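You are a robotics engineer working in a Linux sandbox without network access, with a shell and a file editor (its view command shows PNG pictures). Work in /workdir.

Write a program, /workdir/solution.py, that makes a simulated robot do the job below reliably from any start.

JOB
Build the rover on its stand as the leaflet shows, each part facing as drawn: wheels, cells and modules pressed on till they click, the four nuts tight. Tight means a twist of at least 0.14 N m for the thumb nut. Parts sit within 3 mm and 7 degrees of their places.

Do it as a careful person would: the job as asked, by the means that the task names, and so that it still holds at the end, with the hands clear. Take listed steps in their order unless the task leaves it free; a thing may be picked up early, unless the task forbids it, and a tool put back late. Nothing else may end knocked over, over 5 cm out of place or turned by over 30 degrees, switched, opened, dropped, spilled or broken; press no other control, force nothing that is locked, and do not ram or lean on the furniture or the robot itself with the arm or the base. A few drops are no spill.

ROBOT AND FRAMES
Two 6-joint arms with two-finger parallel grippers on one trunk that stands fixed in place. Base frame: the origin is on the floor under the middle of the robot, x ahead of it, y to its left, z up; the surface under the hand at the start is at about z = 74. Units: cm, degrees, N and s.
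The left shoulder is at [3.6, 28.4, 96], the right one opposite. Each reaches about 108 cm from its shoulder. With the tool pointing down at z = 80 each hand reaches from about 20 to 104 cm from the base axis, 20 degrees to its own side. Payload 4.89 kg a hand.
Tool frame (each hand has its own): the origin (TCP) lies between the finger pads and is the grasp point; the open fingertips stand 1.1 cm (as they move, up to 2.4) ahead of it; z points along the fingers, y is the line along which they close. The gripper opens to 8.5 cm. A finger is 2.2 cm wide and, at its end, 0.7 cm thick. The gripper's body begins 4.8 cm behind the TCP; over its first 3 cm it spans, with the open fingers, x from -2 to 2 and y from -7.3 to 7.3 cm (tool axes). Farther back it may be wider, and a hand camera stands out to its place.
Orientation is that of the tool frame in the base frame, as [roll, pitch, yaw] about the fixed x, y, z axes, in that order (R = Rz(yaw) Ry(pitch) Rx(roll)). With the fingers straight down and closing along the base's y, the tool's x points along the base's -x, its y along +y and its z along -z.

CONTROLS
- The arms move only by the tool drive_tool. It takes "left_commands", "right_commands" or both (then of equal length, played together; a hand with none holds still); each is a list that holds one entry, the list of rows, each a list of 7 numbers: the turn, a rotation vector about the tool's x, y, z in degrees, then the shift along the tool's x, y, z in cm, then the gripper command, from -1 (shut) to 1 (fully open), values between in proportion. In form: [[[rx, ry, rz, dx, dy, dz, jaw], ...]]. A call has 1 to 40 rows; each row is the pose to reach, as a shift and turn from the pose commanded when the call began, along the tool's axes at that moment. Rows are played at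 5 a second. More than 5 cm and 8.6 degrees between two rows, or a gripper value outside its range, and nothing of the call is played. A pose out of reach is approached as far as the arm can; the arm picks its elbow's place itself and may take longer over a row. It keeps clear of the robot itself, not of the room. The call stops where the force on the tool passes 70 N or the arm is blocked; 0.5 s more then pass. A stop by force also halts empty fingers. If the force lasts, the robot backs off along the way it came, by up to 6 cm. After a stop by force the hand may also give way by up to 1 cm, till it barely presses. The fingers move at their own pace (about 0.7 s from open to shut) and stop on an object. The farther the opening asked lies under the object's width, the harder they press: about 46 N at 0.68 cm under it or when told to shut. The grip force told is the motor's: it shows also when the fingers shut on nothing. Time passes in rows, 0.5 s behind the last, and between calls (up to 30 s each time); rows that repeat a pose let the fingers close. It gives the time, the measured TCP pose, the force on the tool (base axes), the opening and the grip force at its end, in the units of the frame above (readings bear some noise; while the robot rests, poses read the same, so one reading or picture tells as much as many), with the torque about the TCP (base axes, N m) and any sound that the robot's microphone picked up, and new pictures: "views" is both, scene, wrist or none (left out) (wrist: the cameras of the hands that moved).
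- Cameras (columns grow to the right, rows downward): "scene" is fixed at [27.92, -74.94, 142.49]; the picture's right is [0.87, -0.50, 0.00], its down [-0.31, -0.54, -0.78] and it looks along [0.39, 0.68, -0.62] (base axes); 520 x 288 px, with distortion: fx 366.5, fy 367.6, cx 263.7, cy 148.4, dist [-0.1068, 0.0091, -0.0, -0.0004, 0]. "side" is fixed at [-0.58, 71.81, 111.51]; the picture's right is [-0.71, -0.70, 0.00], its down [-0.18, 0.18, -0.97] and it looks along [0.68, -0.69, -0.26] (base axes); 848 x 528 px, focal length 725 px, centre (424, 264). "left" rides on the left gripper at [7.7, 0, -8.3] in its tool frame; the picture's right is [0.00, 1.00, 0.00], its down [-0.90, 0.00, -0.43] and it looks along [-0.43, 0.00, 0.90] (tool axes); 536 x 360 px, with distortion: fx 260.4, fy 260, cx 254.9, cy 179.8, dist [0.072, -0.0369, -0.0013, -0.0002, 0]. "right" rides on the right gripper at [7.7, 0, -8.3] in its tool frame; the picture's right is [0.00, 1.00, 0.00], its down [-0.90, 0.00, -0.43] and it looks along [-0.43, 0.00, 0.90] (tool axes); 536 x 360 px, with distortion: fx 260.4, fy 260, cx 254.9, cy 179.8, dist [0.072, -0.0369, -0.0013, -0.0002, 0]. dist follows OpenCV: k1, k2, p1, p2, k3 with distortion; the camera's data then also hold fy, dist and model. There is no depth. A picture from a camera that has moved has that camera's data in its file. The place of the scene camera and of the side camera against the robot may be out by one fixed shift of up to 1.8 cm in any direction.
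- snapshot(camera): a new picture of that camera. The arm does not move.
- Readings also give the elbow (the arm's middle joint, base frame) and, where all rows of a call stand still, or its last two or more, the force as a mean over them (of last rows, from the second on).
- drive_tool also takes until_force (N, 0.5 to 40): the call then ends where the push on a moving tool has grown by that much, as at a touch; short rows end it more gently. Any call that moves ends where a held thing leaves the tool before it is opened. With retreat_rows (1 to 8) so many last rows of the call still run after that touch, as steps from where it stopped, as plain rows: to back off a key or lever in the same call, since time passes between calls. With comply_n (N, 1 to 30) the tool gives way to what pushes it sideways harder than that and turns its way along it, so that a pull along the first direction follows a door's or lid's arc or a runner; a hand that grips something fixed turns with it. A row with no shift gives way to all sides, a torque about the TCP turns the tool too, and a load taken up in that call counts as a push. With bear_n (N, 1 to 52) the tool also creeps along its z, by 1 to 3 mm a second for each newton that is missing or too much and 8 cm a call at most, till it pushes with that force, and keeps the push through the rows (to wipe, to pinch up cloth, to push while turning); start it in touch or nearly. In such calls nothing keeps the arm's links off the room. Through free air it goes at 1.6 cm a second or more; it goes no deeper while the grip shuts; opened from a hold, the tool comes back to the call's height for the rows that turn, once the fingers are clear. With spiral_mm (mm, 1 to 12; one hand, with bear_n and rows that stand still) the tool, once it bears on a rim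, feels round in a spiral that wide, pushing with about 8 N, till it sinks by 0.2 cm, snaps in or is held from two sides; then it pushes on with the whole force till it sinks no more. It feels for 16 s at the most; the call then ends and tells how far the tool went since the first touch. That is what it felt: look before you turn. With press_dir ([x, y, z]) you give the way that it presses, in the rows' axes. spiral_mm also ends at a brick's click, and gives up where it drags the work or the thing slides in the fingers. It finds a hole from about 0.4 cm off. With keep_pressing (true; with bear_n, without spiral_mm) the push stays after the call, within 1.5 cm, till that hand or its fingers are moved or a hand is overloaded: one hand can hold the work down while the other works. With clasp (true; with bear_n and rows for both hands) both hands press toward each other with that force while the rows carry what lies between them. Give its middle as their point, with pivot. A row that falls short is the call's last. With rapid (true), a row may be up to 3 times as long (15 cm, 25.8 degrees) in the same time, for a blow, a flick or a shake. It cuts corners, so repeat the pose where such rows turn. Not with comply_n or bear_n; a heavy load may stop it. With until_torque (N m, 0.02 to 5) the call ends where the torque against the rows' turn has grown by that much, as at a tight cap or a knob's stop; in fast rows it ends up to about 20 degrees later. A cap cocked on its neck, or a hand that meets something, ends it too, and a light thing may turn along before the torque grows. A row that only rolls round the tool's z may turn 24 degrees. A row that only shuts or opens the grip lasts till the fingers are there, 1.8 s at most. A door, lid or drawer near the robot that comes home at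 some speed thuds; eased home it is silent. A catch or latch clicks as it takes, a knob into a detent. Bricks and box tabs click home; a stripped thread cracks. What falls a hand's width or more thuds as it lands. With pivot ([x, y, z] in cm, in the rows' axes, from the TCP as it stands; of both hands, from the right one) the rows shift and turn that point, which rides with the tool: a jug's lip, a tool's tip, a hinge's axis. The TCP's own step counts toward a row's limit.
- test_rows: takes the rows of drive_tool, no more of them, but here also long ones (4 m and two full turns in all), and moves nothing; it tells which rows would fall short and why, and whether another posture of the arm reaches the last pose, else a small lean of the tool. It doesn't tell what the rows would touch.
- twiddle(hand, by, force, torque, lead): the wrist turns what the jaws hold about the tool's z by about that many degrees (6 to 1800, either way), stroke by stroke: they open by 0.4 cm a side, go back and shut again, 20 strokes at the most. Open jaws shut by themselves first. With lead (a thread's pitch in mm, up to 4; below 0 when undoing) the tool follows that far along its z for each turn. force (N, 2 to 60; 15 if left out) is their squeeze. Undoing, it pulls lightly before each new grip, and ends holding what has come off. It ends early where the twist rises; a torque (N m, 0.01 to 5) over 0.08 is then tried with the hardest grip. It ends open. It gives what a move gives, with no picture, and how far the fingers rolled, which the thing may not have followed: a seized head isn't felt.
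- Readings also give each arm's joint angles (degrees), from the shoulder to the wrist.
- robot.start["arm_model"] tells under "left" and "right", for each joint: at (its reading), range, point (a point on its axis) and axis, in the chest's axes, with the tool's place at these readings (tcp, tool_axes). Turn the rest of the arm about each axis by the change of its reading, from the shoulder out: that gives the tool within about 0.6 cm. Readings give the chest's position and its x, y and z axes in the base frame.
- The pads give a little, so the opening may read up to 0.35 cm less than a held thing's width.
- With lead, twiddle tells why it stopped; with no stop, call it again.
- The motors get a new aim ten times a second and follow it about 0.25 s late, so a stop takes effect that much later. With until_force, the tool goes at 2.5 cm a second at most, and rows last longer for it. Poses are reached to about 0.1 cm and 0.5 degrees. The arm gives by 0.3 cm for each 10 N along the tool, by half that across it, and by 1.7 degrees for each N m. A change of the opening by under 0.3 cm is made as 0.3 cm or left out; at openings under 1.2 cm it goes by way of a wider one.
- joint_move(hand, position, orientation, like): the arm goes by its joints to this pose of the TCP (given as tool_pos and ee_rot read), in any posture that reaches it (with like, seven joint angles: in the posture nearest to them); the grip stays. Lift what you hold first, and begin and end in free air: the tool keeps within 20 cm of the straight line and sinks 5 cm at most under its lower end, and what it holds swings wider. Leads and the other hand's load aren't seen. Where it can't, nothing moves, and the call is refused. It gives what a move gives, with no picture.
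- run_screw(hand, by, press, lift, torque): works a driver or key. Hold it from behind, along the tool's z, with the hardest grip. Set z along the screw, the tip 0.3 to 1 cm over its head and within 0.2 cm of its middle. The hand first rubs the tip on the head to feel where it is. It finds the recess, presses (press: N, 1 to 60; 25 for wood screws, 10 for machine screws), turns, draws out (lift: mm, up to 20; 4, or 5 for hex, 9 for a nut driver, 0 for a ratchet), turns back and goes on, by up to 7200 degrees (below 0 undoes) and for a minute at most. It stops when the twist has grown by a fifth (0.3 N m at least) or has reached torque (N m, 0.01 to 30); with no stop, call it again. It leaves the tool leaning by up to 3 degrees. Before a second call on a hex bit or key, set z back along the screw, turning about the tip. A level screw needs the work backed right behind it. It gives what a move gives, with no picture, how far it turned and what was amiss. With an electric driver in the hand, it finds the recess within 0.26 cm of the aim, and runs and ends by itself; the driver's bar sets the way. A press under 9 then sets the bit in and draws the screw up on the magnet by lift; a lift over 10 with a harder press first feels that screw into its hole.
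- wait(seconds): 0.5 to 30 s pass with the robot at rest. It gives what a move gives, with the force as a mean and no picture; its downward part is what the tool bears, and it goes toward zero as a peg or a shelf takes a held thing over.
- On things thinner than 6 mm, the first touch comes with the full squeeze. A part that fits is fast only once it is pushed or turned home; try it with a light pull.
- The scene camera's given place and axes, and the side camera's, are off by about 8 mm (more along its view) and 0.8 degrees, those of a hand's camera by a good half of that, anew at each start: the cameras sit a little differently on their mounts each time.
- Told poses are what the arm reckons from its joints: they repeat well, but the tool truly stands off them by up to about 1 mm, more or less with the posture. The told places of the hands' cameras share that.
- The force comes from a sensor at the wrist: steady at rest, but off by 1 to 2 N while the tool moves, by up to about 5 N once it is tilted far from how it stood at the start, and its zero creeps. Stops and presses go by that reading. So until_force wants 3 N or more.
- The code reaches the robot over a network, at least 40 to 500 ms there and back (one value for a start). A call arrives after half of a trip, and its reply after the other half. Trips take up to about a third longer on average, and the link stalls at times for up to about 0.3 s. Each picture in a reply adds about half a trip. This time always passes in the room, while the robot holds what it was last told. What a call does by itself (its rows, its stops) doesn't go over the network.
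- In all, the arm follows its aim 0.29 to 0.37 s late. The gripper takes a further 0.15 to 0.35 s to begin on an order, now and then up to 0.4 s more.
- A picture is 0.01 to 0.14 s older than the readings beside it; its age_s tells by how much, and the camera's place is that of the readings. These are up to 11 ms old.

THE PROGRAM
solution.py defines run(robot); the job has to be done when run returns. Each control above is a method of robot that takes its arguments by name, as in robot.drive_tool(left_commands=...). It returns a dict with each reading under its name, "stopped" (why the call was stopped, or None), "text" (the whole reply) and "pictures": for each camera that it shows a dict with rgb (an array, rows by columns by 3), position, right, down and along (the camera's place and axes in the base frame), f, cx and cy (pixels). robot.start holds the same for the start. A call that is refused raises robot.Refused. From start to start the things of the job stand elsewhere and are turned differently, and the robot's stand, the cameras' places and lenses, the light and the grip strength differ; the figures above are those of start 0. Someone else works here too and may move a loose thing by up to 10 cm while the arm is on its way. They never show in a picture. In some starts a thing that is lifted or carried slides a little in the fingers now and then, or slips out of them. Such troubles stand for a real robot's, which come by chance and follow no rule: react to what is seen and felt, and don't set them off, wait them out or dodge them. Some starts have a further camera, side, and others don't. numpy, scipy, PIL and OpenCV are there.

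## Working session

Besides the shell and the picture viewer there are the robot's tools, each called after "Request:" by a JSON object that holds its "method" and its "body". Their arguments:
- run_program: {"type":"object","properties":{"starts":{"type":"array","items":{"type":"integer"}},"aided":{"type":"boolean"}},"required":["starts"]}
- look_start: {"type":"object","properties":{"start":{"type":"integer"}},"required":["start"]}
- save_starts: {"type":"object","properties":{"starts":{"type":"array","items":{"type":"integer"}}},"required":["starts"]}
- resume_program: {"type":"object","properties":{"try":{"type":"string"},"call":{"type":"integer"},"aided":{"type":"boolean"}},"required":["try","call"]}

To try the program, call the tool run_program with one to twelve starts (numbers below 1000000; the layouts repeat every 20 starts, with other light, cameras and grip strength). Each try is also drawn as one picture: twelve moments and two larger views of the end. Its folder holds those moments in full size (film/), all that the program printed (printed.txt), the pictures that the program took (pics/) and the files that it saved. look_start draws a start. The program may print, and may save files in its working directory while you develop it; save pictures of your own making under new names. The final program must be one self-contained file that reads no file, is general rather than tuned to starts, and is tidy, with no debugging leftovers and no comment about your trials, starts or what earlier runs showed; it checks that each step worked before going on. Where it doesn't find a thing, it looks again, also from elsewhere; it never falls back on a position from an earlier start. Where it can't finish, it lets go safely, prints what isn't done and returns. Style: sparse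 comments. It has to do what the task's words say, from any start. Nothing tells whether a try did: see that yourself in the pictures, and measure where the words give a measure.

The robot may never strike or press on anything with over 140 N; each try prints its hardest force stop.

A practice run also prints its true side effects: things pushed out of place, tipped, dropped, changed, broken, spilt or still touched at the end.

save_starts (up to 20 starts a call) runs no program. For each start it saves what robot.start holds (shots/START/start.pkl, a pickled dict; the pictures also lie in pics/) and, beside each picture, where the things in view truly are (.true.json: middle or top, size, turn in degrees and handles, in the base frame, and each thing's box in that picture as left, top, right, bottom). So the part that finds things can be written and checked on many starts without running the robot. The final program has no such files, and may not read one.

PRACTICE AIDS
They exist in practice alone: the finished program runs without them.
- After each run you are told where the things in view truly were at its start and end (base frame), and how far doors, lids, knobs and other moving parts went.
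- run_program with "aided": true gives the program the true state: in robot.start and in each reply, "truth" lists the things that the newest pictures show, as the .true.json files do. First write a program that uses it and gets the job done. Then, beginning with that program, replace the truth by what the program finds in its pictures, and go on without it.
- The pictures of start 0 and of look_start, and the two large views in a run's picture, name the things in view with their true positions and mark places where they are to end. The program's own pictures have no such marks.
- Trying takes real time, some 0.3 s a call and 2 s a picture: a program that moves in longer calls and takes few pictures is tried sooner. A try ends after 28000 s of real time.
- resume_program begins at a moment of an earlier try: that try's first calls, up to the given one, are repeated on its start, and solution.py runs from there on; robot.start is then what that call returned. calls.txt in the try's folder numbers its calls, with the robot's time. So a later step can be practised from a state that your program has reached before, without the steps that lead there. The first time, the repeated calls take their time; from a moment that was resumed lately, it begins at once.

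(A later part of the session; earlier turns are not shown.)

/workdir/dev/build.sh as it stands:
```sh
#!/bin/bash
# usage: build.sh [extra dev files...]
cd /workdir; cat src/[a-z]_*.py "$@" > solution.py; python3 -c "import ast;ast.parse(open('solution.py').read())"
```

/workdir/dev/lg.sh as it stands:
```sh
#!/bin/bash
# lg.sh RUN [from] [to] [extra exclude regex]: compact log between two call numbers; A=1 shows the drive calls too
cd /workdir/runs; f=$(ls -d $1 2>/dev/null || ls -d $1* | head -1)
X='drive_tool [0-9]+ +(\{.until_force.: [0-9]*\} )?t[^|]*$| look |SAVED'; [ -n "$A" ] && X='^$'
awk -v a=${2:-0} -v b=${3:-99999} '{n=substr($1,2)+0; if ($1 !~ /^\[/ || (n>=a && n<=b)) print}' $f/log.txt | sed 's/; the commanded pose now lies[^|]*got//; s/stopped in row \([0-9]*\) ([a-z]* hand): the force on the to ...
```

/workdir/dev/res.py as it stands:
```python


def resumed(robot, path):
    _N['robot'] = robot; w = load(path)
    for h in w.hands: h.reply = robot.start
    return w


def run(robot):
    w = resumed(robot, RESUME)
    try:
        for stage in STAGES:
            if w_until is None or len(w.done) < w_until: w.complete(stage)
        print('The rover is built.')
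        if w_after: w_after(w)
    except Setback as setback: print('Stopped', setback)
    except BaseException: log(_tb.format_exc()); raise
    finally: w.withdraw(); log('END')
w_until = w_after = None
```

```bash
cd /workdir; A=1 W=190 dev/lg.sh 027_start61 100 135 "look|realign"; grep -n "CHECK\|PRESS" runs/027_start61/log.txt | cut -c1-150
```

```text
[100] r drive_tool 4 t210 [46.18 26.56 78.35] F [0. 0.2 0.9] T [-0.03 0.01 0.01] w 5.55 g 43.8 
[100] slide [0. 0. 0.]
[101] hold [0.019 0.008 1.061] [179.89 -0. -90.02] pre d[-0.015 0.017 -0.003] r[-0. 0.01 0.06] free d[-0.036 -0. 0.034] r[-0. 0.02 -0.01] 0.36
[102] r drive_tool 5 t212 [46.19 26.58 81.34] F [-0.1 0.2 -0.4] T [-0.02 -0.02 0.01] w 5.55 g 43.2 
[103] r drive_tool 9 t214 [61.62 12.35 78.86] F [-0.5 0.2 0.5] T [-0.03 -0.07 0.04] w 5.55 g 43.1 
[104] review d[0.024 0.006 -0.003] r[-0. 0.36 -0.] aside 0.017 0.33 0.36
[104] left 1.94 F 0.0 d[0.143 1.941 0.018] r[0.07 0.02 0.3] False
[105] r drive_tool 4 {'until_force': 7} t216 [61.48 11.66 78.83] F [0.1 1.1 -0.1] T [-0.15 0. 0.01] w 5.55 g 43.9 
[106] r drive_tool 7 {'until_force': 15} t218 [61.48 11.11 78.9] F [-0.3 2.6 2.] T [-0.11 -0.06 0.02] w 5.55 g 43.6 
[106] left 0.70 F 2.4 d[0.003 0.701 0.058] r[0.07 0.02 0.3] False
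[107] r drive_tool 6 t220 [61.49 10.62 78.89] F [-0.6 0.9 1.] T [-0.14 -0.02 0.02] w 5.55 g 43.7 
[107] left 0.21 F 0.7 d[0.013 0.211 0.048] r[0.07 0.02 0.2] False
[108] r drive_tool 6 t222 [61.42 10.5 78.94] F [-0.8 10.3 1.7] T [-0.07 -0.08 0.] w 5.55 g 44.0 
[108] left 0.09 F 10.1 d[-0.057 0.091 0.098] r[0.37 -0.08 0.3] False
[109] r drive_tool 6 t224 [61.38 10.44 79.02] F [-0.3 23.6 1.2] T [0.22 -0.05 0.07] w 5.55 g 43.7 
[109] left 0.03 F 23.4 d[-0.097 0.031 0.178] r[0.87 -0.28 0.29] False
[110] r drive_tool 6 t226 [61.31 10.21 79.13] F [-0.5 31.4 1.4] T [0.37 -0.03 0.06] w 5.55 g 43.4 
[110] left -0.20 F 31.2 d[-0.167 -0.199 0.288] r[1.17 -0.28 0.39] False
[111] r drive_tool 6 t228 [61.31 9.9 79.24] F [0.1 35.9 3.] T [0.37 -0.07 0.24] w 5.52 g 43.1 
[111] left -0.51 F 35.7 d[-0.167 -0.509 0.398] r[1.48 -0.47 0.79] False
[111] PRESS ON
[112] r drive_tool 6 t230 [61.45 10.05 78.94] F [-0.2 3.9 1.9] T [-0.05 0.03 0.] w 5.52 g 42.8 
[113] r drive_tool 4 t232 [61.43 10.01 78.8] F [-1.3 3.1 0.6] T [0.03 0.03 0.11] w 6.39 g 0.1 
[114] r drive_tool 8 t234 [61.45 13.15 78.85] F [-0.2 -0.2 0.7] T [0.03 -0.02 0.] w 6.39 g 0.0 
[115] r drive_tool 4 t236 [61.45 13.15 78.85] F [0. -0.3 0.7] T [0.03 -0.01 0.] w 4.11 g 0.0 
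[115] left 0.79 F -0.5 d[-0.02 0.791 0.008] r[-0.03 -0.18 -0.] False
[115] left 0.79 F -0.5 d[-0.02 0.791 0.008] r[-0.03 -0.18 -0.] False
[116] r drive_tool 6 t238 [61.44 12.7 78.83] F [-0.5 2. 0.5] T [-0.04 0.03 -0.04] w 4.11 g 0.1 
[116] left 0.34 F 1.8 d[-0.03 0.341 -0.012] r[-0.03 -0.08 -0.] False
[117] r drive_tool 6 t240 [61.38 12.55 78.9] F [-2. 11.5 0.3] T [0.07 0.05 -0.05] w 4.11 g 0.5 
[117] left 0.19 F 11.3 d[-0.09 0.191 0.058] r[0.37 -0.18 -0.] False
[118] r drive_tool 6 t242 [61.34 12.48 78.99] F [-0.2 23.8 0.1] T [0.29 0.01 0.01] w 4.11 g 0.6 
[118] left 0.12 F 23.6 d[-0.13 0.121 0.148] r[0.87 -0.28 0.29] False
[119] r drive_tool 6 t244 [61.29 12.37 79.11] F [-2.2 33.4 1.3] T [0.33 0.03 -0.03] w 4.11 g 0.3 | heard: snap
[119] left 0.01 F 33.2 d[-0.18 0.011 0.268] r[1.37 -0.28 0.29] True
[120] r drive_tool 8 t246 [61.44 13.09 78.81] F [0.1 -0.5 -0.1] T [0.07 0.01 0.01] w 4.11 g 0.1 
[121] r drive_tool 3 t248 [61.43 13.09 78.81] F [-0.2 -0.6 0.3] T [0.08 -0.02 0.] w 4.11 g 0.1 
[122] r drive_tool 4 t250 [61.44 13.09 78.82] F [0. -0.7 0.1] T [0.09 0. 0.] w 6.12 g 0.1 
[123] r drive_tool 8 t252 [61.43 13.08 83.34] F [-0.4 -0.3 -0.1] T [0.03 -0.07 -0.04] w 6.12 g 0.1 
[124] r drive_tool 14 t256 [61.25 10.43 85.69] F [-0.1 0.3 0.] T [-0.05 0.01 0.02] w 8.52 g 0.0 
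[126] r drive_tool 14 t260 [61.47 10.55 85.71] F [-0.1 -0.4 0.1] T [0.06 -0.02 -0.01] w 8.52 g 0.1 
[127] CHECK wheel d[0.054 0.081 0.051] r[-1.71 0.17 0.06] [0.11 1.71] 0.44 True
[127] SAVED 127 ==== 3 wheel
[127] plan wheel [46.245 -20.463 77.167] [0.45 0. -0.17] right 0.58 [46.245 -20.471 78.199] [180. -0.45 89.83] -> [61.509 -4.364 78.813] [179.94 -0.01 -89.98] seat
[128] r drive_tool 17 t265 [46.4 -20.53 85.08] F [-0.5 0.5 0.4] T [-0.07 -0.07 -0.02] w 8.52 g 0.0 
[130] r drive_tool 14 t269 [46.23 -20.66 85.09] F [-0.1 0.3 0.3] T [-0.05 -0.02 -0.01] w 8.52 g 0.1 
[132] r drive_tool 7 t272 [46.23 -17.57 84.63] F [-0.3 0.7 1.1] T [-0.02 -0.04 0.01] w 8.52 g 0.1 
[133] bore 1.0 2.0038188
[133] inspected wheel d[0.004 -0.024 0.081] r[0. 0.79 -179.72] [46.249 -20.487 77.248] [-0.06 0. -179.89] [2.49 0.48 0.95]
[133] plan wheel [46.249 -20.487 77.248] [-0.06 0. -179.89] left 0.34 [46.249 -20.488 78.28] [180. -0.06 90.11] -> [61.509 -4.364 78.813] [-179.94 0.01 90.02] seat
[134] r drive_tool 16 t276 [41.99 -58.01 108.04] F [0.2 0.1 0.6] T [-0.01 0.03 0.] w 8.52 g 0.0 
[135] l drive_tool 22 t281 [46.44 -20.54 85.13] F [0.1 0.3 0.1] T [-0.06 0.01 0.] w 8.49 g 0.0 
42:[111 115s] PRESS ON
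66:[127 146s] CHECK wheel d[0.054 0.081 0.051] r[-1.71  0.17  0.06] [0.11 1.71] 0.44 True
122:[161 192s] CHECK wheel d[ 0.023 -0.07   0.035] r[2.9  0.02 0.35] [0.08 2.92] 0.39 True
```

```bash
cd /workdir; cat > /tmp/r.py <<'E'
RESUME='/workdir/runs/026_start67/state0088.pk'
w_until=4
E
dev/build.sh dev/rec.py dev/res.py /tmp/r.py; W=175 dev/lg.sh 026_start60 442 622 "realign|left -?[0-9]\.[0-9]+ F|regrasp|at grasp|slide \[0" | head -70
```

```text
[442] CHECK board d[-0.011 -0.02 0.075] r[0.03 0.14 -0.13] [0.08 0.19] 0.54 True
[442] plan driver [78.568 -20.788 74.823] [4.09 -81.56 -82.83] right 0.74 [78.414 -20.125 76.925] [179.4 6.58 101.15] -> [78.588 -27.058 76.907] [180. 5.21 180.] layover
[447] inspected driver d[0.02 0.031 -0.055] r[34.4 -174.4 -26.29] [78.588 -20.757 74.767] [-1.73 81.59 99.26] [2.73 0.53 0.42]
[447] plan driver [78.588 -20.757 74.767] [-1.73 81.59 99.26] right 0.73 [78.449 -20.091 76.87] [179.75 6.59 100.95] -> [78.588 -27.058 76.907] [180. 5.21 180.] layover
[452] hold [-0.434 0.014 2.173] [-179.36 -74.56 -0.6] pre d[-0.013 0.01 -0.006] r[0.09 0.4 0.12] free d[0.02 -0.001 -0.034] r[0.01 0.19 -0.] 0.4
[454] r drive_tool 15 t1655 [78.55 -24.22 84.14] F [0.1 0.3 -0.4] T [-0.05 0.03 0.06] w 0.0 g 31.4 | stopped in row 8 (right hand): the held thing left the tool; the commanded
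[454] SETBACK the right hand stopped in row 8 (right hand): the held thing left the tool
[465] LOOKED; missing []
[465] plan driver [78.606 -22.912 75.033] [179.85 -77.21 131.48] right 0.8 [78.01 -22.236 76.972] [179.97 12.79 131.33] -> [79.13 -27.058 76.925] [180. -9.79 180.] layover
[469] inspected driver d[0.002 0.034 0.102] r[-0.67 -1.05 0.17] [78.609 -22.878 75.135] [178.44 -76. 133.03] [2.59 0.63 0.31]
[469] plan driver [78.609 -22.878 75.135] [178.44 -76. 133.03] right 0.84 [77.975 -22.181 77.055] [179.61 13.99 131.42] -> [79.13 -27.058 76.925] [180. -9.79 180.] layover
[474] hold [-0.399 0.011 2.089] [168.34 89.11 168.21] pre d[0.031 -0.023 0.009] r[0.14 1.09 -0.] free d[0.007 -0. 0.024] r[-0. 0.47 0.] 0.39
[477] review d[-0.012 -0.002 0.006] r[0.08 -0.39 -0.05] aside 0.004 0.3 0.39
[482] plan driver [79.227 -27.042 74.789] [0.23 -80.13 -0.3] right 2.97 [77.604 -27.041 76.922] [179.96 20.13 179.91] -> [78.531 -28.881 76.545] [180. -60. 90.] layover
[486] inspected driver d[-0.004 -0.018 -0.042] r[-0. -1.51 0.09] [79.223 -27.06 74.747] [0.25 -81.64 -0.23] [2.4 0.54 0.35]
[486] plan driver [79.223 -27.06 74.747] [0.25 -81.64 -0.23] right 3.36 [77.545 -27.062 76.836] [179.96 21.64 -180.] -> [78.531 -28.881 76.545] [180. -60. 90.] layover
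[491] hold [-0.789 -0.002 2.561] [-179.99 60.8 179.98] pre d[-0.015 0.033 -0.006] r[-0.15 -0.67 -0.2] free d[0.021 -0. -0.051] r[-0.01 -0.71 -0.] 0.31
[493] r drive_tool 19 t1742 [77.9 -27.72 84.12] F [-0.8 -0.2 -0.2] T [0. -0.13 0.02] w 0.0 g 31.4 | stopped in row 7 (right hand): the held thing left the tool; the commanded 
[493] SETBACK the right hand stopped in row 7 (right hand): the held thing left the tool
[504] LOOKED; missing []
[504] plan driver [73.973 -26.051 74.761] [-2.91 -81.86 139.63] right 3.86 [75.324 -27.341 76.722] [179.49 -36.87 137.06] -> [77.345 -28.244 76.707] [-180. 45. -135.] layover
[508] inspected driver d[-0.015 0.03 0.028] r[0.13 -0.49 0.62] [73.958 -26.021 74.789] [-5.71 -81.56 143.02] [2.57 0.6 0.35]
[508] plan driver [73.958 -26.021 74.789] [-5.71 -81.56 143.02] right 3.8 [75.306 -27.301 76.758] [178.96 -36.59 138.] -> [77.345 -28.244 76.707] [-180. 45. -135.] layover
[513] hold [0.341 0.003 2.725] [-180. 45.14 0.01] pre d[-0.002 -0.012 -0.005] r[-0.13 -0.16 -0.01] free d[0.087 -0.002 -0.141] r[0. -0.07 -0.01] 0.54
[516] review d[-0.046 0.008 0.145] r[-0.09 0.15 0.14] aside 0.050 0.36 0.54
[521] plan driver [78.538 -27.034 74.582] [0.14 -0.14 -134.75] right 0.59 [78.538 -27.026 77.025] [-179.86 0.14 135.25] -> [75.412 8.723 85.493] [-179.99 -0.02 -90.13] seat
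[525] inspected driver d[0.019 -0.013 0.002] r[0.2 -0.03 -0.87] [78.557 -27.047 74.585] [0.01 0.01 -135.62] [2.56 0.54 0.53]
[525] plan driver [78.557 -27.047 74.585] [0.01 0.01 -135.62] right 0.59 [78.556 -27.047 77.027] [179.99 0.01 134.38] -> [75.412 8.723 85.493] [-179.99 -0.02 -90.13] seat
[530] hold [-0.051 0.005 2.453] [-179.01 0.03 -89.99] pre d[-0.022 0.013 -0.005] r[0.05 -0.94 -0.1] free d[-0.02 0. -0.001] r[0.01 -0.42 -0.01] 0.44
[532] r drive_tool 23 t1828 [77.8 -18.07 86.98] F [-0.1 -0.4 0.] T [0.04 -0.03 0.05] w 0.0 g 31.1 | heard: thud | stopped in row 7 (right hand): the held thing left the tool; 
[532] SETBACK the right hand stopped in row 7 (right hand): the held thing left the tool
[543] LOOKED; missing []
[543] plan driver [69.31 -23.866 75.456] [118.73 -0.18 34.56] right 1.64 [68.911 -23.294 77.038] [179.79 31.27 124.45] -> [64.275 -27.804 77.072] [-180. -30. 135.] layover
[547] inspected driver d[0.029 0.039 -0.02] r[-0.86 0.45 -1.07] [69.34 -23.827 75.436] [118.27 0.67 33.49] [2.71 0.4 0.49]
[547] plan driver [69.34 -23.827 75.436] [118.27 0.67 33.49] right 1.68 [68.963 -23.224 77.012] [-179.21 31.73 123.91] -> [64.275 -27.804 77.072] [-180. -30. 135.] layover
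[552] hold [0.249 0.001 1.692] [-29.47 0.12 90.14] pre d[-0.012 -0.021 -0.003] r[0.15 0.84 -0.09] free d[-0.039 -0. 0.025] r[-0.01 1.61 0.02] 0.49
[555] review d[0.036 0.001 -0.045] r[-0.08 0.21 0.11] aside 0.005 0.48 0.49
[560] plan driver [63.522 -27.03 75.705] [-179.87 0.22 44.87] right 4.26 [62.137 -28.412 76.656] [179.82 44.78 -135.26] -> [65.481 -27.06 76.559] [180. -54.79 180.] layover
[565] inspected driver d[-0.034 -0.073 -0.011] r[0.06 -0.24 -0.51] [63.488 -27.103 75.694] [-180. 0.01 44.35] [2.74 0.4 0.59]
[565] plan driver [63.488 -27.103 75.694] [-180. 0.01 44.35] right 4.3 [62.087 -28.473 76.638] [180. 44.99 -135.65] -> [65.481 -27.06 76.559] [180. -54.79 180.] layover
[570] hold [-0.705 0.005 2.092] [-0.04 -44.51 -179.99] pre d[-0.018 -0.002 -0.007] r[-0.03 -0.4 0.02] free d[0.012 -0. -0.034] r[-0. -0.37 0.01] 0.44
[573] review d[0.112 -0.005 -0.148] r[-0.05 -1.01 0.01] aside 0.004 0.5 0.44
[578] plan driver [64.231 -27.054 74.79] [0.35 80.19 -179.75] right 2.96 [62.606 -27.049 76.921] [-179.94 20.19 179.93] -> [63.531 -28.883 76.545] [180. -60. 90.] layover
[582] inspected driver d[0.004 -0.02 -0.028] r[0.24 -1.79 0.18] [64.235 -27.074 74.761] [-1.3 81.97 178.81] [2.32 0.55 0.4]
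[582] plan driver [64.235 -27.074 74.761] [-1.3 81.97 178.81] right 3.45 [62.544 -27.083 76.841] [179.8 21.98 -179.98] -> [65.354 -27.06 76.545] [180. -60. 180.] layover
[587] hold [-0.838 0.005 2.562] [-179.98 -59.97 -0.05] pre d[-0.019 -0.02 -0.009] r[0.12 -0.09 -0.03] free d[0.063 -0.001 -0.102] r[-0.01 -0.24 -0.01] 0.34
[590] review d[0.115 -0.008 0.199] r[0.02 2.11 0.02] aside 0.188 0.33 0.34
[595] plan driver [63.506 -27.036 74.582] [0.13 -0.03 179.98] right 0.73 [63.508 -27.03 77.219] [-179.87 -0.03 179.98] -> [75.412 8.723 85.687] [-179.98 0.01 179.87] seat
[599] inspected driver d[0.013 -0.005 -0.001] r[0.15 -0.04 0.06] [63.52 -27.041 74.581] [-0.02 0.01 -179.96] [2.49 0.56 0.]
[599] plan driver [63.52 -27.041 74.581] [-0.02 0.01 -179.96] right 0.72 [63.519 -27.042 77.218] [179.98 0.01 -179.96] -> [75.412 8.723 85.687] [-179.98 0.01 179.87] seat
[604] hold [0.029 0.005 2.684] [-179.99 -1.4 0.08] pre d[0.006 0.022 -0.004] r[-0.08 -1.39 -0.14] free d[0.008 -0.002 -0.161] r[-0.01 -4.92 0.04] 0.31
[607] review d[-0.036 -0.006 0.071] r[-0.03 0.03 0.09] aside 0.015 0.26 0.31
[613] r drive_tool 6 t2010 [75.68 8.8 85.67] F [-1.3 -2.1 27.9] T [0.06 0.29 0.06] w 2.6 g 39.3 | heard: snap
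[620] CHECK driver d[0.121 0.032 0.104] r[0.17 0.69 -0.28] [0.16 0.76] 0.53 True
[620] plan sonar [61.758 -6.589 75.163] [-145.01 -89.12 -164.69] right 3.11 [60.018 -8.66 76.897] [179.27 -45.72 50.82] -> [75.456 -9.352 77.875] [-179.87 45.05 -179.9] layove
```

Request:
{"method": "resume_program", "body": {"try": "026_start67", "call": 88}}

```text
start 67: the program ran to its end; ended at 362 s after 88 calls; force stops 0; side effects: none; picture: runs/028_start67/film.png
truly, at the start (base frame, cm): rover motor middle [53.4, 24.3, 75.2], turned 26.0 degrees; rover motor middle [57.5, -4.0, 75.2], turned -178.0 degrees; deck spacer middle [64.7, 24.0, 75.8], turned -67.0 degrees; deck spacer middle [55.2, 9.9, 75.8], turned -158.0 degrees; deck spacer middle [65.9, 49.8, 75.8], turned 97.0 degrees; deck spacer middle [70.2, 23.6, 75.8], turned 54.0 degrees; rover deck middle [79.7, -27.3, 75.4], turned 17.0 degrees; rover wheel middle [56.2, 36.4, 77.2], turned 0.0 degrees; rover wheel middle [56.2, -10.4, 77.2], turned 180.0 degrees; rover cell middle [88.9, 41.9, 74.9], turned 13.0 degrees; rover cell middle [85.9, 33.7, 74.9], turned -17.0 degrees; thumb nut middle [56.8, -16.0, 74.6], turned -4.0 degrees; thumb nut middle [62.5, -25.2, 74.6], turned 6.0 degrees; thumb nut middle [58.2, -24.9, 74.6], turned -36.0 degrees; thumb nut middle [49.6, -6.1, 74.6], turned 2.0 degrees; control board middle [83.2, -6.1, 75.2], turned -45.0 degrees
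truly, at the end (base frame, cm): rover motor middle [73.7, 18.4, 77.8], turned 90.0 degrees; rover motor middle [73.7, 7.5, 77.8], turned 90.0 degrees; deck spacer middle [64.7, 24.0, 75.8], turned -67.0 degrees; deck spacer middle [55.2, 9.9, 75.8], turned -158.0 degrees; deck spacer middle [65.9, 49.8, 75.8], turned 97.0 degrees; deck spacer middle [56.0, 25.9, 75.8], turned 84.0 degrees; rover deck middle [79.7, -27.3, 75.4], turned 17.0 degrees; rover wheel middle [71.5, 20.3, 77.7], turned 32.0 degrees; rover wheel middle [71.6, 5.6, 77.7], turned 158.0 degrees; rover cell middle [88.9, 41.9, 74.9], turned 13.0 degrees; rover cell middle [85.9, 33.7, 74.9], turned -17.0 degrees; thumb nut middle [56.8, -16.0, 74.6], turned -4.0 degrees; thumb nut middle [62.5, -25.2, 74.6], turned 6.0 degrees; thumb nut middle [58.2, -24.9, 74.6], turned -36.0 degrees; thumb nut middle [49.6, -6.1, 74.6], turned 2.0 degrees; control board middle [83.2, -6.1, 75.2], turned -45.0 degrees
The rover is built.
```

```bash
cd /workdir; ls runs | tail -3; W=170 dev/lg.sh 028_start67 88 200 "realign|regrasp|at grasp|slide \[0|review|bore" | head -70
```

```text
026_start71
027_start61
028_start67
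[88] plan wheel [56.199 -10.529 77.178] [-1.08 0. 179.79] left 0.42 [56.199 -10.548 78.21] [180. -1.08 89.79] -> [71.544 5.684 78.801] [-179.97 0.05 90.08] seat
[94] inspected wheel d[0.022 0.034 0.06] r[-1.03 0. 0.24] [56.221 -10.495 77.238] [-0.04 0. -179.97] [2.46 0.46 0.98]
[94] plan wheel [56.221 -10.495 77.238] [-0.04 0. -179.97] left 0.4 [56.221 -10.496 78.27] [180. -0.04 90.03] -> [71.544 5.684 78.801] [-179.97 0.05 90.08] seat
[99] hold [-0. 0.008 1.061] [179.78 -0. -90.01] pre d[-0.021 -0.007 -0.005] r[-0.1 0.27 0.02] free d[-0.033 -0. 0.027] r[0. 0.05 -0.01] 0.37
[102] left 1.90 F 0.0 d[0.024 -1.9 0.03] r[0.27 0.07 -0.01] False
[104] left 0.69 F 0.8 d[0.034 -0.69 0.03] r[0.27 0.07 -0.01] False
[105] left 0.24 F 0.9 d[0.014 -0.24 0.01] r[0.27 0.07 -0.01] False
[106] left 0.12 F 11.1 d[-0.016 -0.12 0.05] r[-0.13 0.07 -0.11] False
[107] left 0.07 F 22.6 d[-0.106 -0.07 0.05] r[-0.53 -0.03 -0.51] False
[108] left -0.13 F 30.4 d[-0.146 0.13 0.15] r[-0.93 -0.03 -0.51] False
[109] left -0.45 F 34.8 d[-0.126 0.45 0.25] r[-1.13 -0.12 -0.8] False
[109] PRESS ON
[113] left 0.80 F -0.7 d[-0.018 -0.8 -0.062] r[0.17 0.07 -0.11] False
[113] left 0.80 F -0.7 d[-0.018 -0.8 -0.062] r[0.17 0.07 -0.11] False
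[114] left 0.36 F 0.5 d[0.002 -0.36 -0.022] r[0.17 0.07 -0.11] False
[115] left 0.24 F 10.9 d[-0.028 -0.24 0.028] r[-0.23 0.07 -0.21] False
[116] left 0.19 F 22.7 d[-0.088 -0.19 0.108] r[-0.63 -0.03 -0.41] False
[117] left 0.12 F 33.3 d[-0.118 -0.12 0.198] r[-1.23 0.07 -0.31] False
[118] l drive_tool 6 t242 [71.35 3.7 79.18] F [-1.1 -44.2 2.5] T [-0.55 -0.19 -0.12] w 4.12 g 0.9 | heard: snap
[118] left 0.02 F 44.7 d[-0.158 -0.02 0.348] r[-1.73 -0.02 -0.61] True
[126] CHECK wheel d[0.022 -0.068 -0.005] r[2.84 0.04 0.24] [0.07 2.85] 0.42 True
[126] plan spacer [70.267 23.576 75.728] [-0.17 -0.57 0.] left 0.07 [70.254 23.58 77.036] [179.86 0.58 150.] -> [55.992 25.976 77.108] [180. 0. 180.] layover
[130] inspected spacer d[-0.018 0.027 0.068] r[0.17 0.56 -0.] [70.248 23.603 75.795] [-0. -0.01 0.] [2.79 0.35 0.]
[130] plan spacer [70.248 23.603 75.795] [-0. -0.01 0.] left 0.05 [70.248 23.603 76.793] [-180. 0.01 150.] -> [55.992 25.976 76.798] [180. 0. 180.] layover
[135] hold [-0.033 -0.006 0.949] [-179.59 -0.59 150.] pre d[-0.04 -0.007 -0.016] r[0.14 0.73 -0.1] free d[0.004 0. -0.152] r[0.01 -2.72 -0.] 0.25
[138] left 0.97 F 0.0 d[0.013 -0.033 0.972] r[0.25 0.02 0.] False
[143] plan wheel [56.212 36.513 77.192] [0.56 0. -179.56] left 0.54 [56.212 36.523 78.224] [180. -0.56 -89.56] -> [71.558 20.423 78.791] [-179.99 0.03 90.02] seat
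[150] inspected wheel d[0.005 0.011 0.034] r[-0. 0.98 179.66] [56.216 36.524 77.226] [-0.06 0. 0.1] [2.55 0.52 0.96]
[150] plan wheel [56.216 36.524 77.226] [-0.06 0. 0.1] left 0.6 [56.216 36.525 78.258] [180. -0.06 -89.9] -> [71.558 20.423 78.791] [179.99 -0.03 -89.98] seat
[155] hold [-0.04 0.001 1.071] [179.84 0. -89.87] pre d[-0.008 -0.003 -0.002] r[0.1 -0.02 -0.02] free d[-0.02 -0. 0.02] r[0. 0.06 0.01] 0.36
[158] left 1.89 F 0.0 d[0.015 1.893 0.011] r[-0.02 -0.15 0.03] False
[160] left 0.72 F 1.5 d[-0.035 0.723 0.021] r[-0.02 -0.15 0.03] False
[161] left 0.22 F 0.5 d[0.005 0.223 0.031] r[-0.02 -0.05 0.03] False
[162] left 0.02 F 9.2 d[-0.005 0.023 0.061] r[0.28 -0.15 0.03] False
[163] left -0.02 F 21.3 d[0.015 -0.017 0.061] r[0.68 -0.04 0.13] False
[164] l drive_tool 6 t335 [71.57 20.18 78.91] F [-4.6 31.6 2.9] T [0.2 -0.14 -0.09] w 5.57 g 49.0 | heard: snap
[164] left -0.22 F 31.2 d[0.025 -0.217 0.081] r[1.18 -0.14 0.13] True
[171] CHECK wheel d[0.017 0.07 0.036] r[-1.94 -0.02 -0.02] [0.08 1.94] 0.44 True
[176] END
```

```bash
cd /workdir; for f in runs/02[026]_start*/log.txt; do n=$(grep -c "SETBACK.*held thing left" $f); m=$(grep -c "SETBACK" $f); echo -n "$(basename $(dirname $f)):$n/$m  "; done; echo; cat src/i_moves.py
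```

```text
020_start10:1/4  020_start11:0/0  020_start12:1/8  020_start13:1/3  020_start14:1/2  020_start15:0/12  020_start8:0/0  020_start9:1/17  022_start20:1/4  022_start21:0/1  022_start22:0/0  022_start23:0/2  022_start24:0/1  022_start25:0/11  022_start26:0/11  022_start27:0/3  022_start36:0/11  022_start37:0/0  022_start38:1/8  022_start39:0/0  026_start60:3/4  026_start61:0/1  026_start62:0/0  026_start63:0/0  026_start64:0/0  026_start65:1/1  026_start66:0/0  026_start67:0/3  026_start68:0/0  026_start69:0/1  026_start70:2/2  026_start71:0/0  


# ---------------------------------------------------------------- looking and moving about

PLATE = CHASSIS[(CHASSIS.material == MATERIALS.index('red')) & (CHASSIS.centre[:, 2] < FLOOR)]
TURNS = (0, 80, -80, 40, -40, 120, -120, 160, -160)


def spot_chassis(view):
    """The stand's rough pose from the largest red patch, or None."""
    red = (LIKELIHOOD[:, MATERIALS.index('red')] > np.maximum(LIKELIHOOD_BEST - 0.1, 0))[colour_bins(view)]
    count, labels, stats, _ = cv2.connectedComponentsWithStats(cv2.morphologyEx(red.astype(np.uint8), cv2.MORPH_CLOSE, np.ones((7, 7))))
    if count < 2 or stats[1:, 4].max() < 1500:
        return None
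    rays, eye = view.rays(np.argwhere(labels == 1 + stats[1:, 4].argmax())[:, ::-1]), view.pose[:3, 3]
    spots = (eye + rays * (TABLE + FLOOR - eye[2]) / rays[:, 2:])[:, :2]
    middle, sides, turn = cv2.minAreaRect(spots.astype(np.float32))
    if not (10.5 < min(sides) < 15 and 17 < max(sides) < 23):
        return None
    return shift(*middle, TABLE) @ spin(Z, (turn + (0 if sides[0] > sides[1] else 90) + 90) % 180 - 90)


def detour(hand, start, end, clear):
    """Slow poses from start to end that are all clear, found by growing random ways out of both."""
    def joins(a, b):
        return all(clear(pose) for pose in hand.line(a, b, 4.5)[:-1]) and all(clear(pose) for pose in hand.line(a, b, 1.5)[:-1])

    random, ways = np.random.default_rng(0), ([[start]], [[end]])
    for side in (0, 1) * 700:
        way = ways[side][random.integers(len(ways[side]))]
        (lean, heading), size = lean_and_heading(way[-1]), random.uniform(0.2, 1)
        lean = lean * (1 - size * random.random()) + random.normal(size=3) * (0.15, 0.15, 0) * size
        pose = frame(Rotation.from_rotvec(lean).as_matrix(), way[-1][:3, 3] + random.normal((-2, 0, 3), 6) * size)
        pose = pose @ spin(Z, heading + random.normal() * 40 * size) @ DOWN
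        if clear(pose) and joins(way[-1], pose):
            ways[side].append(way + [pose])
            for other in sorted(ways[1 - side], key=lambda other: np.dot(gap(other[-1], pose), (1, 0.2)) + 3 * len(other))[:3]:
                if joins(pose, other[-1]):
                    vias = (way + [pose] + other[::-1])[::-1 if side else 1]
                    return [pose for a, b in zip(vias, vias[1:]) for pose in hand.line(a, b, 1.5)]
    raise Setback('there is no clear way')


class Worker:
    """The two hands at the bench: looks, travels and parks."""

    def __init__(self, robot):
        self.hands = [Hand(robot, name) for name in HANDS]
        self.bench = None

    def settle_in(self):
        """Finds the stand, corrects the cameras' mounts on it and maps the table."""
        for hand in self.hands:
            hand.go(hand.park, jaw=WIDE)
        stand = None
        for hand, x, y in ((self.hands[0], 50, 8), (self.hands[0], 45, 24), (self.hands[1], 50, -8), (self.hands[1], 45, -24)):
            if stand is None:
                self.park_other(hand)
                hand.go(moved(DOWN, (x, y, 108)))
                stand = spot_chassis(hand.look())
        if stand is None:
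            raise Setback('the chassis is not in sight')
        views, belief = [], stiffness((0.1, 0.1, 5), (2, 2, 0.1))
        for hand in self.hands:
            self.park_other(hand)
            own = []
            for distance, heading, tilt in ((27, 0, 18), (26, 40, 25), (27, -40, 12), (26, -50, 35), (24, -90, 30)):
                pose = camera_aimed(apply(stand, (0, 0, 3)), distance, hand.side * heading, tilt)
                if hand.reaches(pose):
                    hand.go(pose)
                    own.append(hand.look())
            for x, y in ((-11, 16), (-11, 40)):
                pose = camera_aimed(apply(stand, (x, hand.side * y, 0)), 33, 0, 15)
                if hand.reaches(pose):
                    hand.go(pose)
                    own.append(hand.look())
            rough = fit(PLATE, stand, own[:-2], [], belief, ROUGH, True)[0]
            hand.stand, support = fit(Shape.union([CHASSIS, TRAYS]), rough, own, [], belief, FINE, True, stand)
            if support < 0.3:
                raise Setback('the chassis does not look as in the leaflet')
            stand, views = hand.stand, views + own
        self.bench = Bench(twisted(stand, twist_between(stand, self.hands[0].stand) / 2), views)
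        views += self.sweep(((13, 18), (13, 42)), 0)
        self.bench.rim = find_rim(views)
        self.bench.update(views)

    def sweep(self, places, heading):
        """Pictures of the table at these places to both sides of the stand."""
        views = []
        for hand in sorted(self.hands, key=lambda hand: gap(hand.aim, hand.park)[0], reverse=True):
            room = Room(self.bench)
            for x, y in places:
                poses = (camera_aimed(apply(self.bench.stand, (x, hand.side * y, 0)), 33, hand.side * heading, tilt) for tilt in (15, 25, 35))
                pose = next((pose for pose in poses if room.admits(hand, pose) and room.clearance(pose, WIDE) > 1.5), None)
                if pose is not None:
                    self.travel(hand, pose, jaw=WIDE)
                    views.append(hand.look())
        return views

    def look_round(self, point):
        """Pictures of the table round a point, from several sides."""
        room, views = Room(self.bench), []
        target = np.r_[point[:2], TABLE + 2]
        for hand in sorted(self.hands, key=lambda hand: -hand.side * point[1]):
            for heading in (0, 75, -75, 140, -140) if len(views) < 2 else ():
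                poses = (camera_aimed(target, distance, heading, tilt) for distance in (26, 32) for tilt in (30, 15))
                pose = next((pose for pose in poses if room.admits(hand, pose) and room.clearance(pose, WIDE) > 1.5), None)
                if pose is not None and len(views) < 4:
                    self.travel(hand, pose, jaw=WIDE)
                    views.append(hand.look())
        return views

    def park_other(self, hand):
        for other in self.hands:
            if other is not hand and not other.parked:
                if self.bench is None:
                    other.go(moved(other.aim, (*other.aim[:2, 3], other.park[2, 3])), other.park)
                else:
                    self.move(other, other.park)

    def path(self, hand, end, opening=WIDE, load=None):
        """Poses that lead to the end by way of a height at which all is clear; load: points held, in the tool's frame."""
        room, start = Room(self.bench, staying=[other for other in self.hands if other is not hand and not other.parked]), hand.aim
        load = np.zeros((0, 3)) if load is None else load[::len(load) // 150 + 1]
        lowest = np.vstack([fingers(round(opening, 2), None)[1], HAND_SKIN, load])

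        def clear(tool, margin):
            return (apply(tool, lowest)[:, 2].min() > TABLE + 6.5 * margin and room.clearance(tool, opening) > margin
                    and (not len(load) or room.room_for(apply(tool, load)) > margin) and room.admits(hand, tool))

        def over(pose, margin):
            for rise in np.arange(0, 14, 1.5):
                if clear(shift(0, 0, rise) @ pose, margin):
                    return shift(0, 0, rise) @ pose
                if rise and room.clearance(shift(0, 0, rise) @ pose, opening) < min(room.clearance(pose, opening), 0) - 0.1:
                    break
            return None

        for margin in (1, 0.4):
            first, last = over(start, margin), over(end, margin)
            for pull, rise in itertools.product((0, 8, 16), (0, 2.5, 5, 8, 12, 17, 23)) if first is not None and last is not None else ():
                height = min(first[2, 3], last[2, 3]) + rise
                vias = [first, *(shift(-pull, 0, max(0, height - pose[2, 3])) @ pose for pose in (first, last)), last]
                across = [pose for a, b in zip(vias, vias[1:]) if not np.allclose(a, b) for pose in hand.line(a, b)]
                if all(clear(pose, margin) for pose in across):
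                    return hand.line(start, first) + across + hand.line(last, end)
        log('DETOUR')
        return detour(hand, start, end, lambda tool: clear(tool, min(0.8, 0.12 * gap(tool, start)[0], 0.12 * gap(tool, end)[0])))

    def move(self, hand, end, jaw=None, load=None):
        """Goes to the end; an arm that can't get there goes back the way it came."""
        if jaw is not None and jaw < hand.opening - 0.5 and Room(self.bench).clearance(shift(0, 0, 2) @ end, hand.opening) < 0.5:
            hand.grip(jaw)
        for _ in range(2):
            poses = [hand.aim] + self.path(hand, end, max(hand.opening, jaw or 0), load)
            try:
                hand.follow(poses[1:], jaw=jaw)
            except Setback:
                if 'out of reach' in hand.reply['text']:
                    reached = np.argmin([np.dot(gap(pose, hand.pose), (1, 0.5)) for pose in poses])
                    hand.go(*poses[max(reached - 1, 0)::-1])
                raise
            if gap(hand.pose, end)[0] < 0.8:
                return
        raise Setback(f'the {hand.name} hand falls short')

    def travel(self, hand, end, jaw=None, load=None):
        self.park_other(hand)
        self.move(hand, end, jaw, load)

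    def viewpoint(self, hand, part, heading, tilts, least_share):
        """A tool pose for a close picture that shows at least that share of the part, or None."""
        room, scenery = Room(self.bench), Shape.union(self.bench.scenery(part))
        probes = part.skin[::len(part.kind.skin) // 30]
        for distance, tilt in itertools.product((17.5, 20, 23, 27), tilts):
            pose = camera_aimed(part.middle + 0.4 * Z, distance + max(0, part.kind.radius - 5), heading, tilt)
            eye = apply(pose, CAMERA[:3, 3])
            if room.admits(hand, pose) and pose[2, 3] > TABLE + 8.2 and room.clearance(pose, WIDE) > 1.2:
                depth = np.minimum(part.shape.cast(eye, unit(probes - eye))[0], np.linalg.norm(probes - eye, axis=1))
                if np.mean(scenery.cast(eye, unit(probes - eye))[0] > depth) >= least_share:
                    return pose
        return None

    def close_look(self, hand, part, heading):
        """Close pictures of a part from two sides, the last about at the heading."""
        chosen, views = [], []
        for least_share, turn in itertools.product((0.75, 0.4, 0), TURNS):
            if len(chosen) < 2 and all(abs(wrap(turn - other)) > (65 if least_share else 30) for other, _ in chosen):
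                pose = self.viewpoint(hand, part, heading + turn, (25, 15, 35), least_share)
                if pose is not None:
                    chosen.append((turn, pose))
        if not chosen:
            raise Setback(f'the {part.kind.name} is out of sight')
        for _, pose in sorted(chosen, key=lambda option: -abs(option[0])):
            self.travel(hand, pose, jaw=WIDE)
            views.append(hand.look())
        return views

    def find_hub(self, hand, wheel, views):
        """Adds a slanting view of the wheel's face, and turns its pose round if the hub is on the other side."""
        axis, heading = wheel.pose[:3, 1], lean_and_heading(hand.aim)[1]
        for least_share, turn, tilt in itertools.product((0.75, 0.4), TURNS, (50, 40)):
            facing = unit(camera_aimed(0 * Z, 1, heading + turn, tilt)[:3, :3] @ CAMERA[:3, 2]) @ axis
            pose = self.viewpoint(hand, wheel, heading + turn, (tilt,), least_share) if 0.68 < abs(facing) < 0.87 else None
            if pose is not None:
                self.travel(hand, pose)
                view = hand.look()
                self.bench.sharpen(wheel, [*views, view])
                if bore_shows(wheel.pose, view) != (facing > 0):
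                    wheel.pose = wheel.pose @ spin(Z, 180)
                return [*views, view]
        return views
```

```bash
cd /workdir; grep -h "twiddle" runs/026_start6[0-1]/log.txt | cut -c1-420 | head -8; grep -l "crack" runs/02*/log.txt; grep -oh "heard: [a-z, ]*" runs/026*/log.txt | sort | uniq -c; for s in 60 61 62 63 64 65 66 67 68 69 70 71; do tail -1 runs/026_start$s/log.txt; done
```

```text
[326 1023s]    l twiddle  {'hand': 'left', 'by': 1500, 'force': 20, 'torque': 0.2, 'lead': 1.0} t804 [61.83  3.89 83.94] F [-0.2 -0.8  0.8] T [ 0.1  -0.05 -0.01] w 3.36 g 0.1 | fingers rolled: 1060.0 | strokes: 7
[326 1023s] twiddle d[-0.058  0.058  0.464] r[  -0.92    1.49 -159.33]
[327 1198s]    l twiddle  {'hand': 'left', 'by': 1500, 'force': 20, 'torque': 0.2, 'lead': 1.0} t867 [61.89  3.83 83.75] F [0.  0.1 0.5] T [-0.01 -0.02 -0.02] w 3.24 g 0.1 | fingers rolled: 900.0 | strokes: 6
[327 1198s] twiddle d[ 0.002 -0.002  0.274] r[  -0.52    1.18 -159.43]
[328 1275s]    l twiddle  {'hand': 'left', 'by': 1500, 'force': 20, 'torque': 0.2, 'lead': 1.0} t900 [61.88  3.9  83.73] F [-0.5 -0.4  0.2] T [ 0.06 -0.09 -0.01] w 3.24 g 0.0 | fingers rolled: 202.0 | strokes: 4 | stopped: the twist at the wrist rose to the torque asked for
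[328 1275s] twiddle d[-0.008  0.068  0.254] r[  0.58   0.92 -24.84]
[356 1404s]    l twiddle  {'hand': 'left', 'by': 1500, 'force': 20, 'torque': 0.2, 'lead': 1.0} t1033 [78.39  3.31 83.86] F [0.  0.3 0.4] T [-0.04 -0.03 -0.01] w 3.28 g 0.0 | fingers rolled: 1060.0 | strokes: 7
[356 1404s] twiddle d[-0.064 -0.053  0.372] r[  -0.85    1.48 -159.91]
     96 heard: snap
      1 heard: thud 
[716 3207s] END cpu 214 rss 363
[742 3191s] END cpu 206 rss 364
[654 3165s] END cpu 210 rss 365
[624 3288s] END cpu 228 rss 363
[694 3058s] END cpu 219 rss 364
[668 3226s] END cpu 186 rss 363
[604 2907s] END cpu 173 rss 364
[815 3256s] END cpu 196 rss 342
[621 3020s] END cpu 175 rss 364
[619 3052s] END cpu 189 rss 290
[674 3193s] END cpu 216 rss 361
[613 3052s] END cpu 184 rss 365
```

```bash
cd /workdir; dev/build.sh dev/rec.py; rm -rf /tmp/src_029; cp -r src /tmp/src_029; grep -c RESUME solution.py; df -h /workdir | tail -1
```

```text
0
/dev/vda        252G   16G   66G  20% /
```

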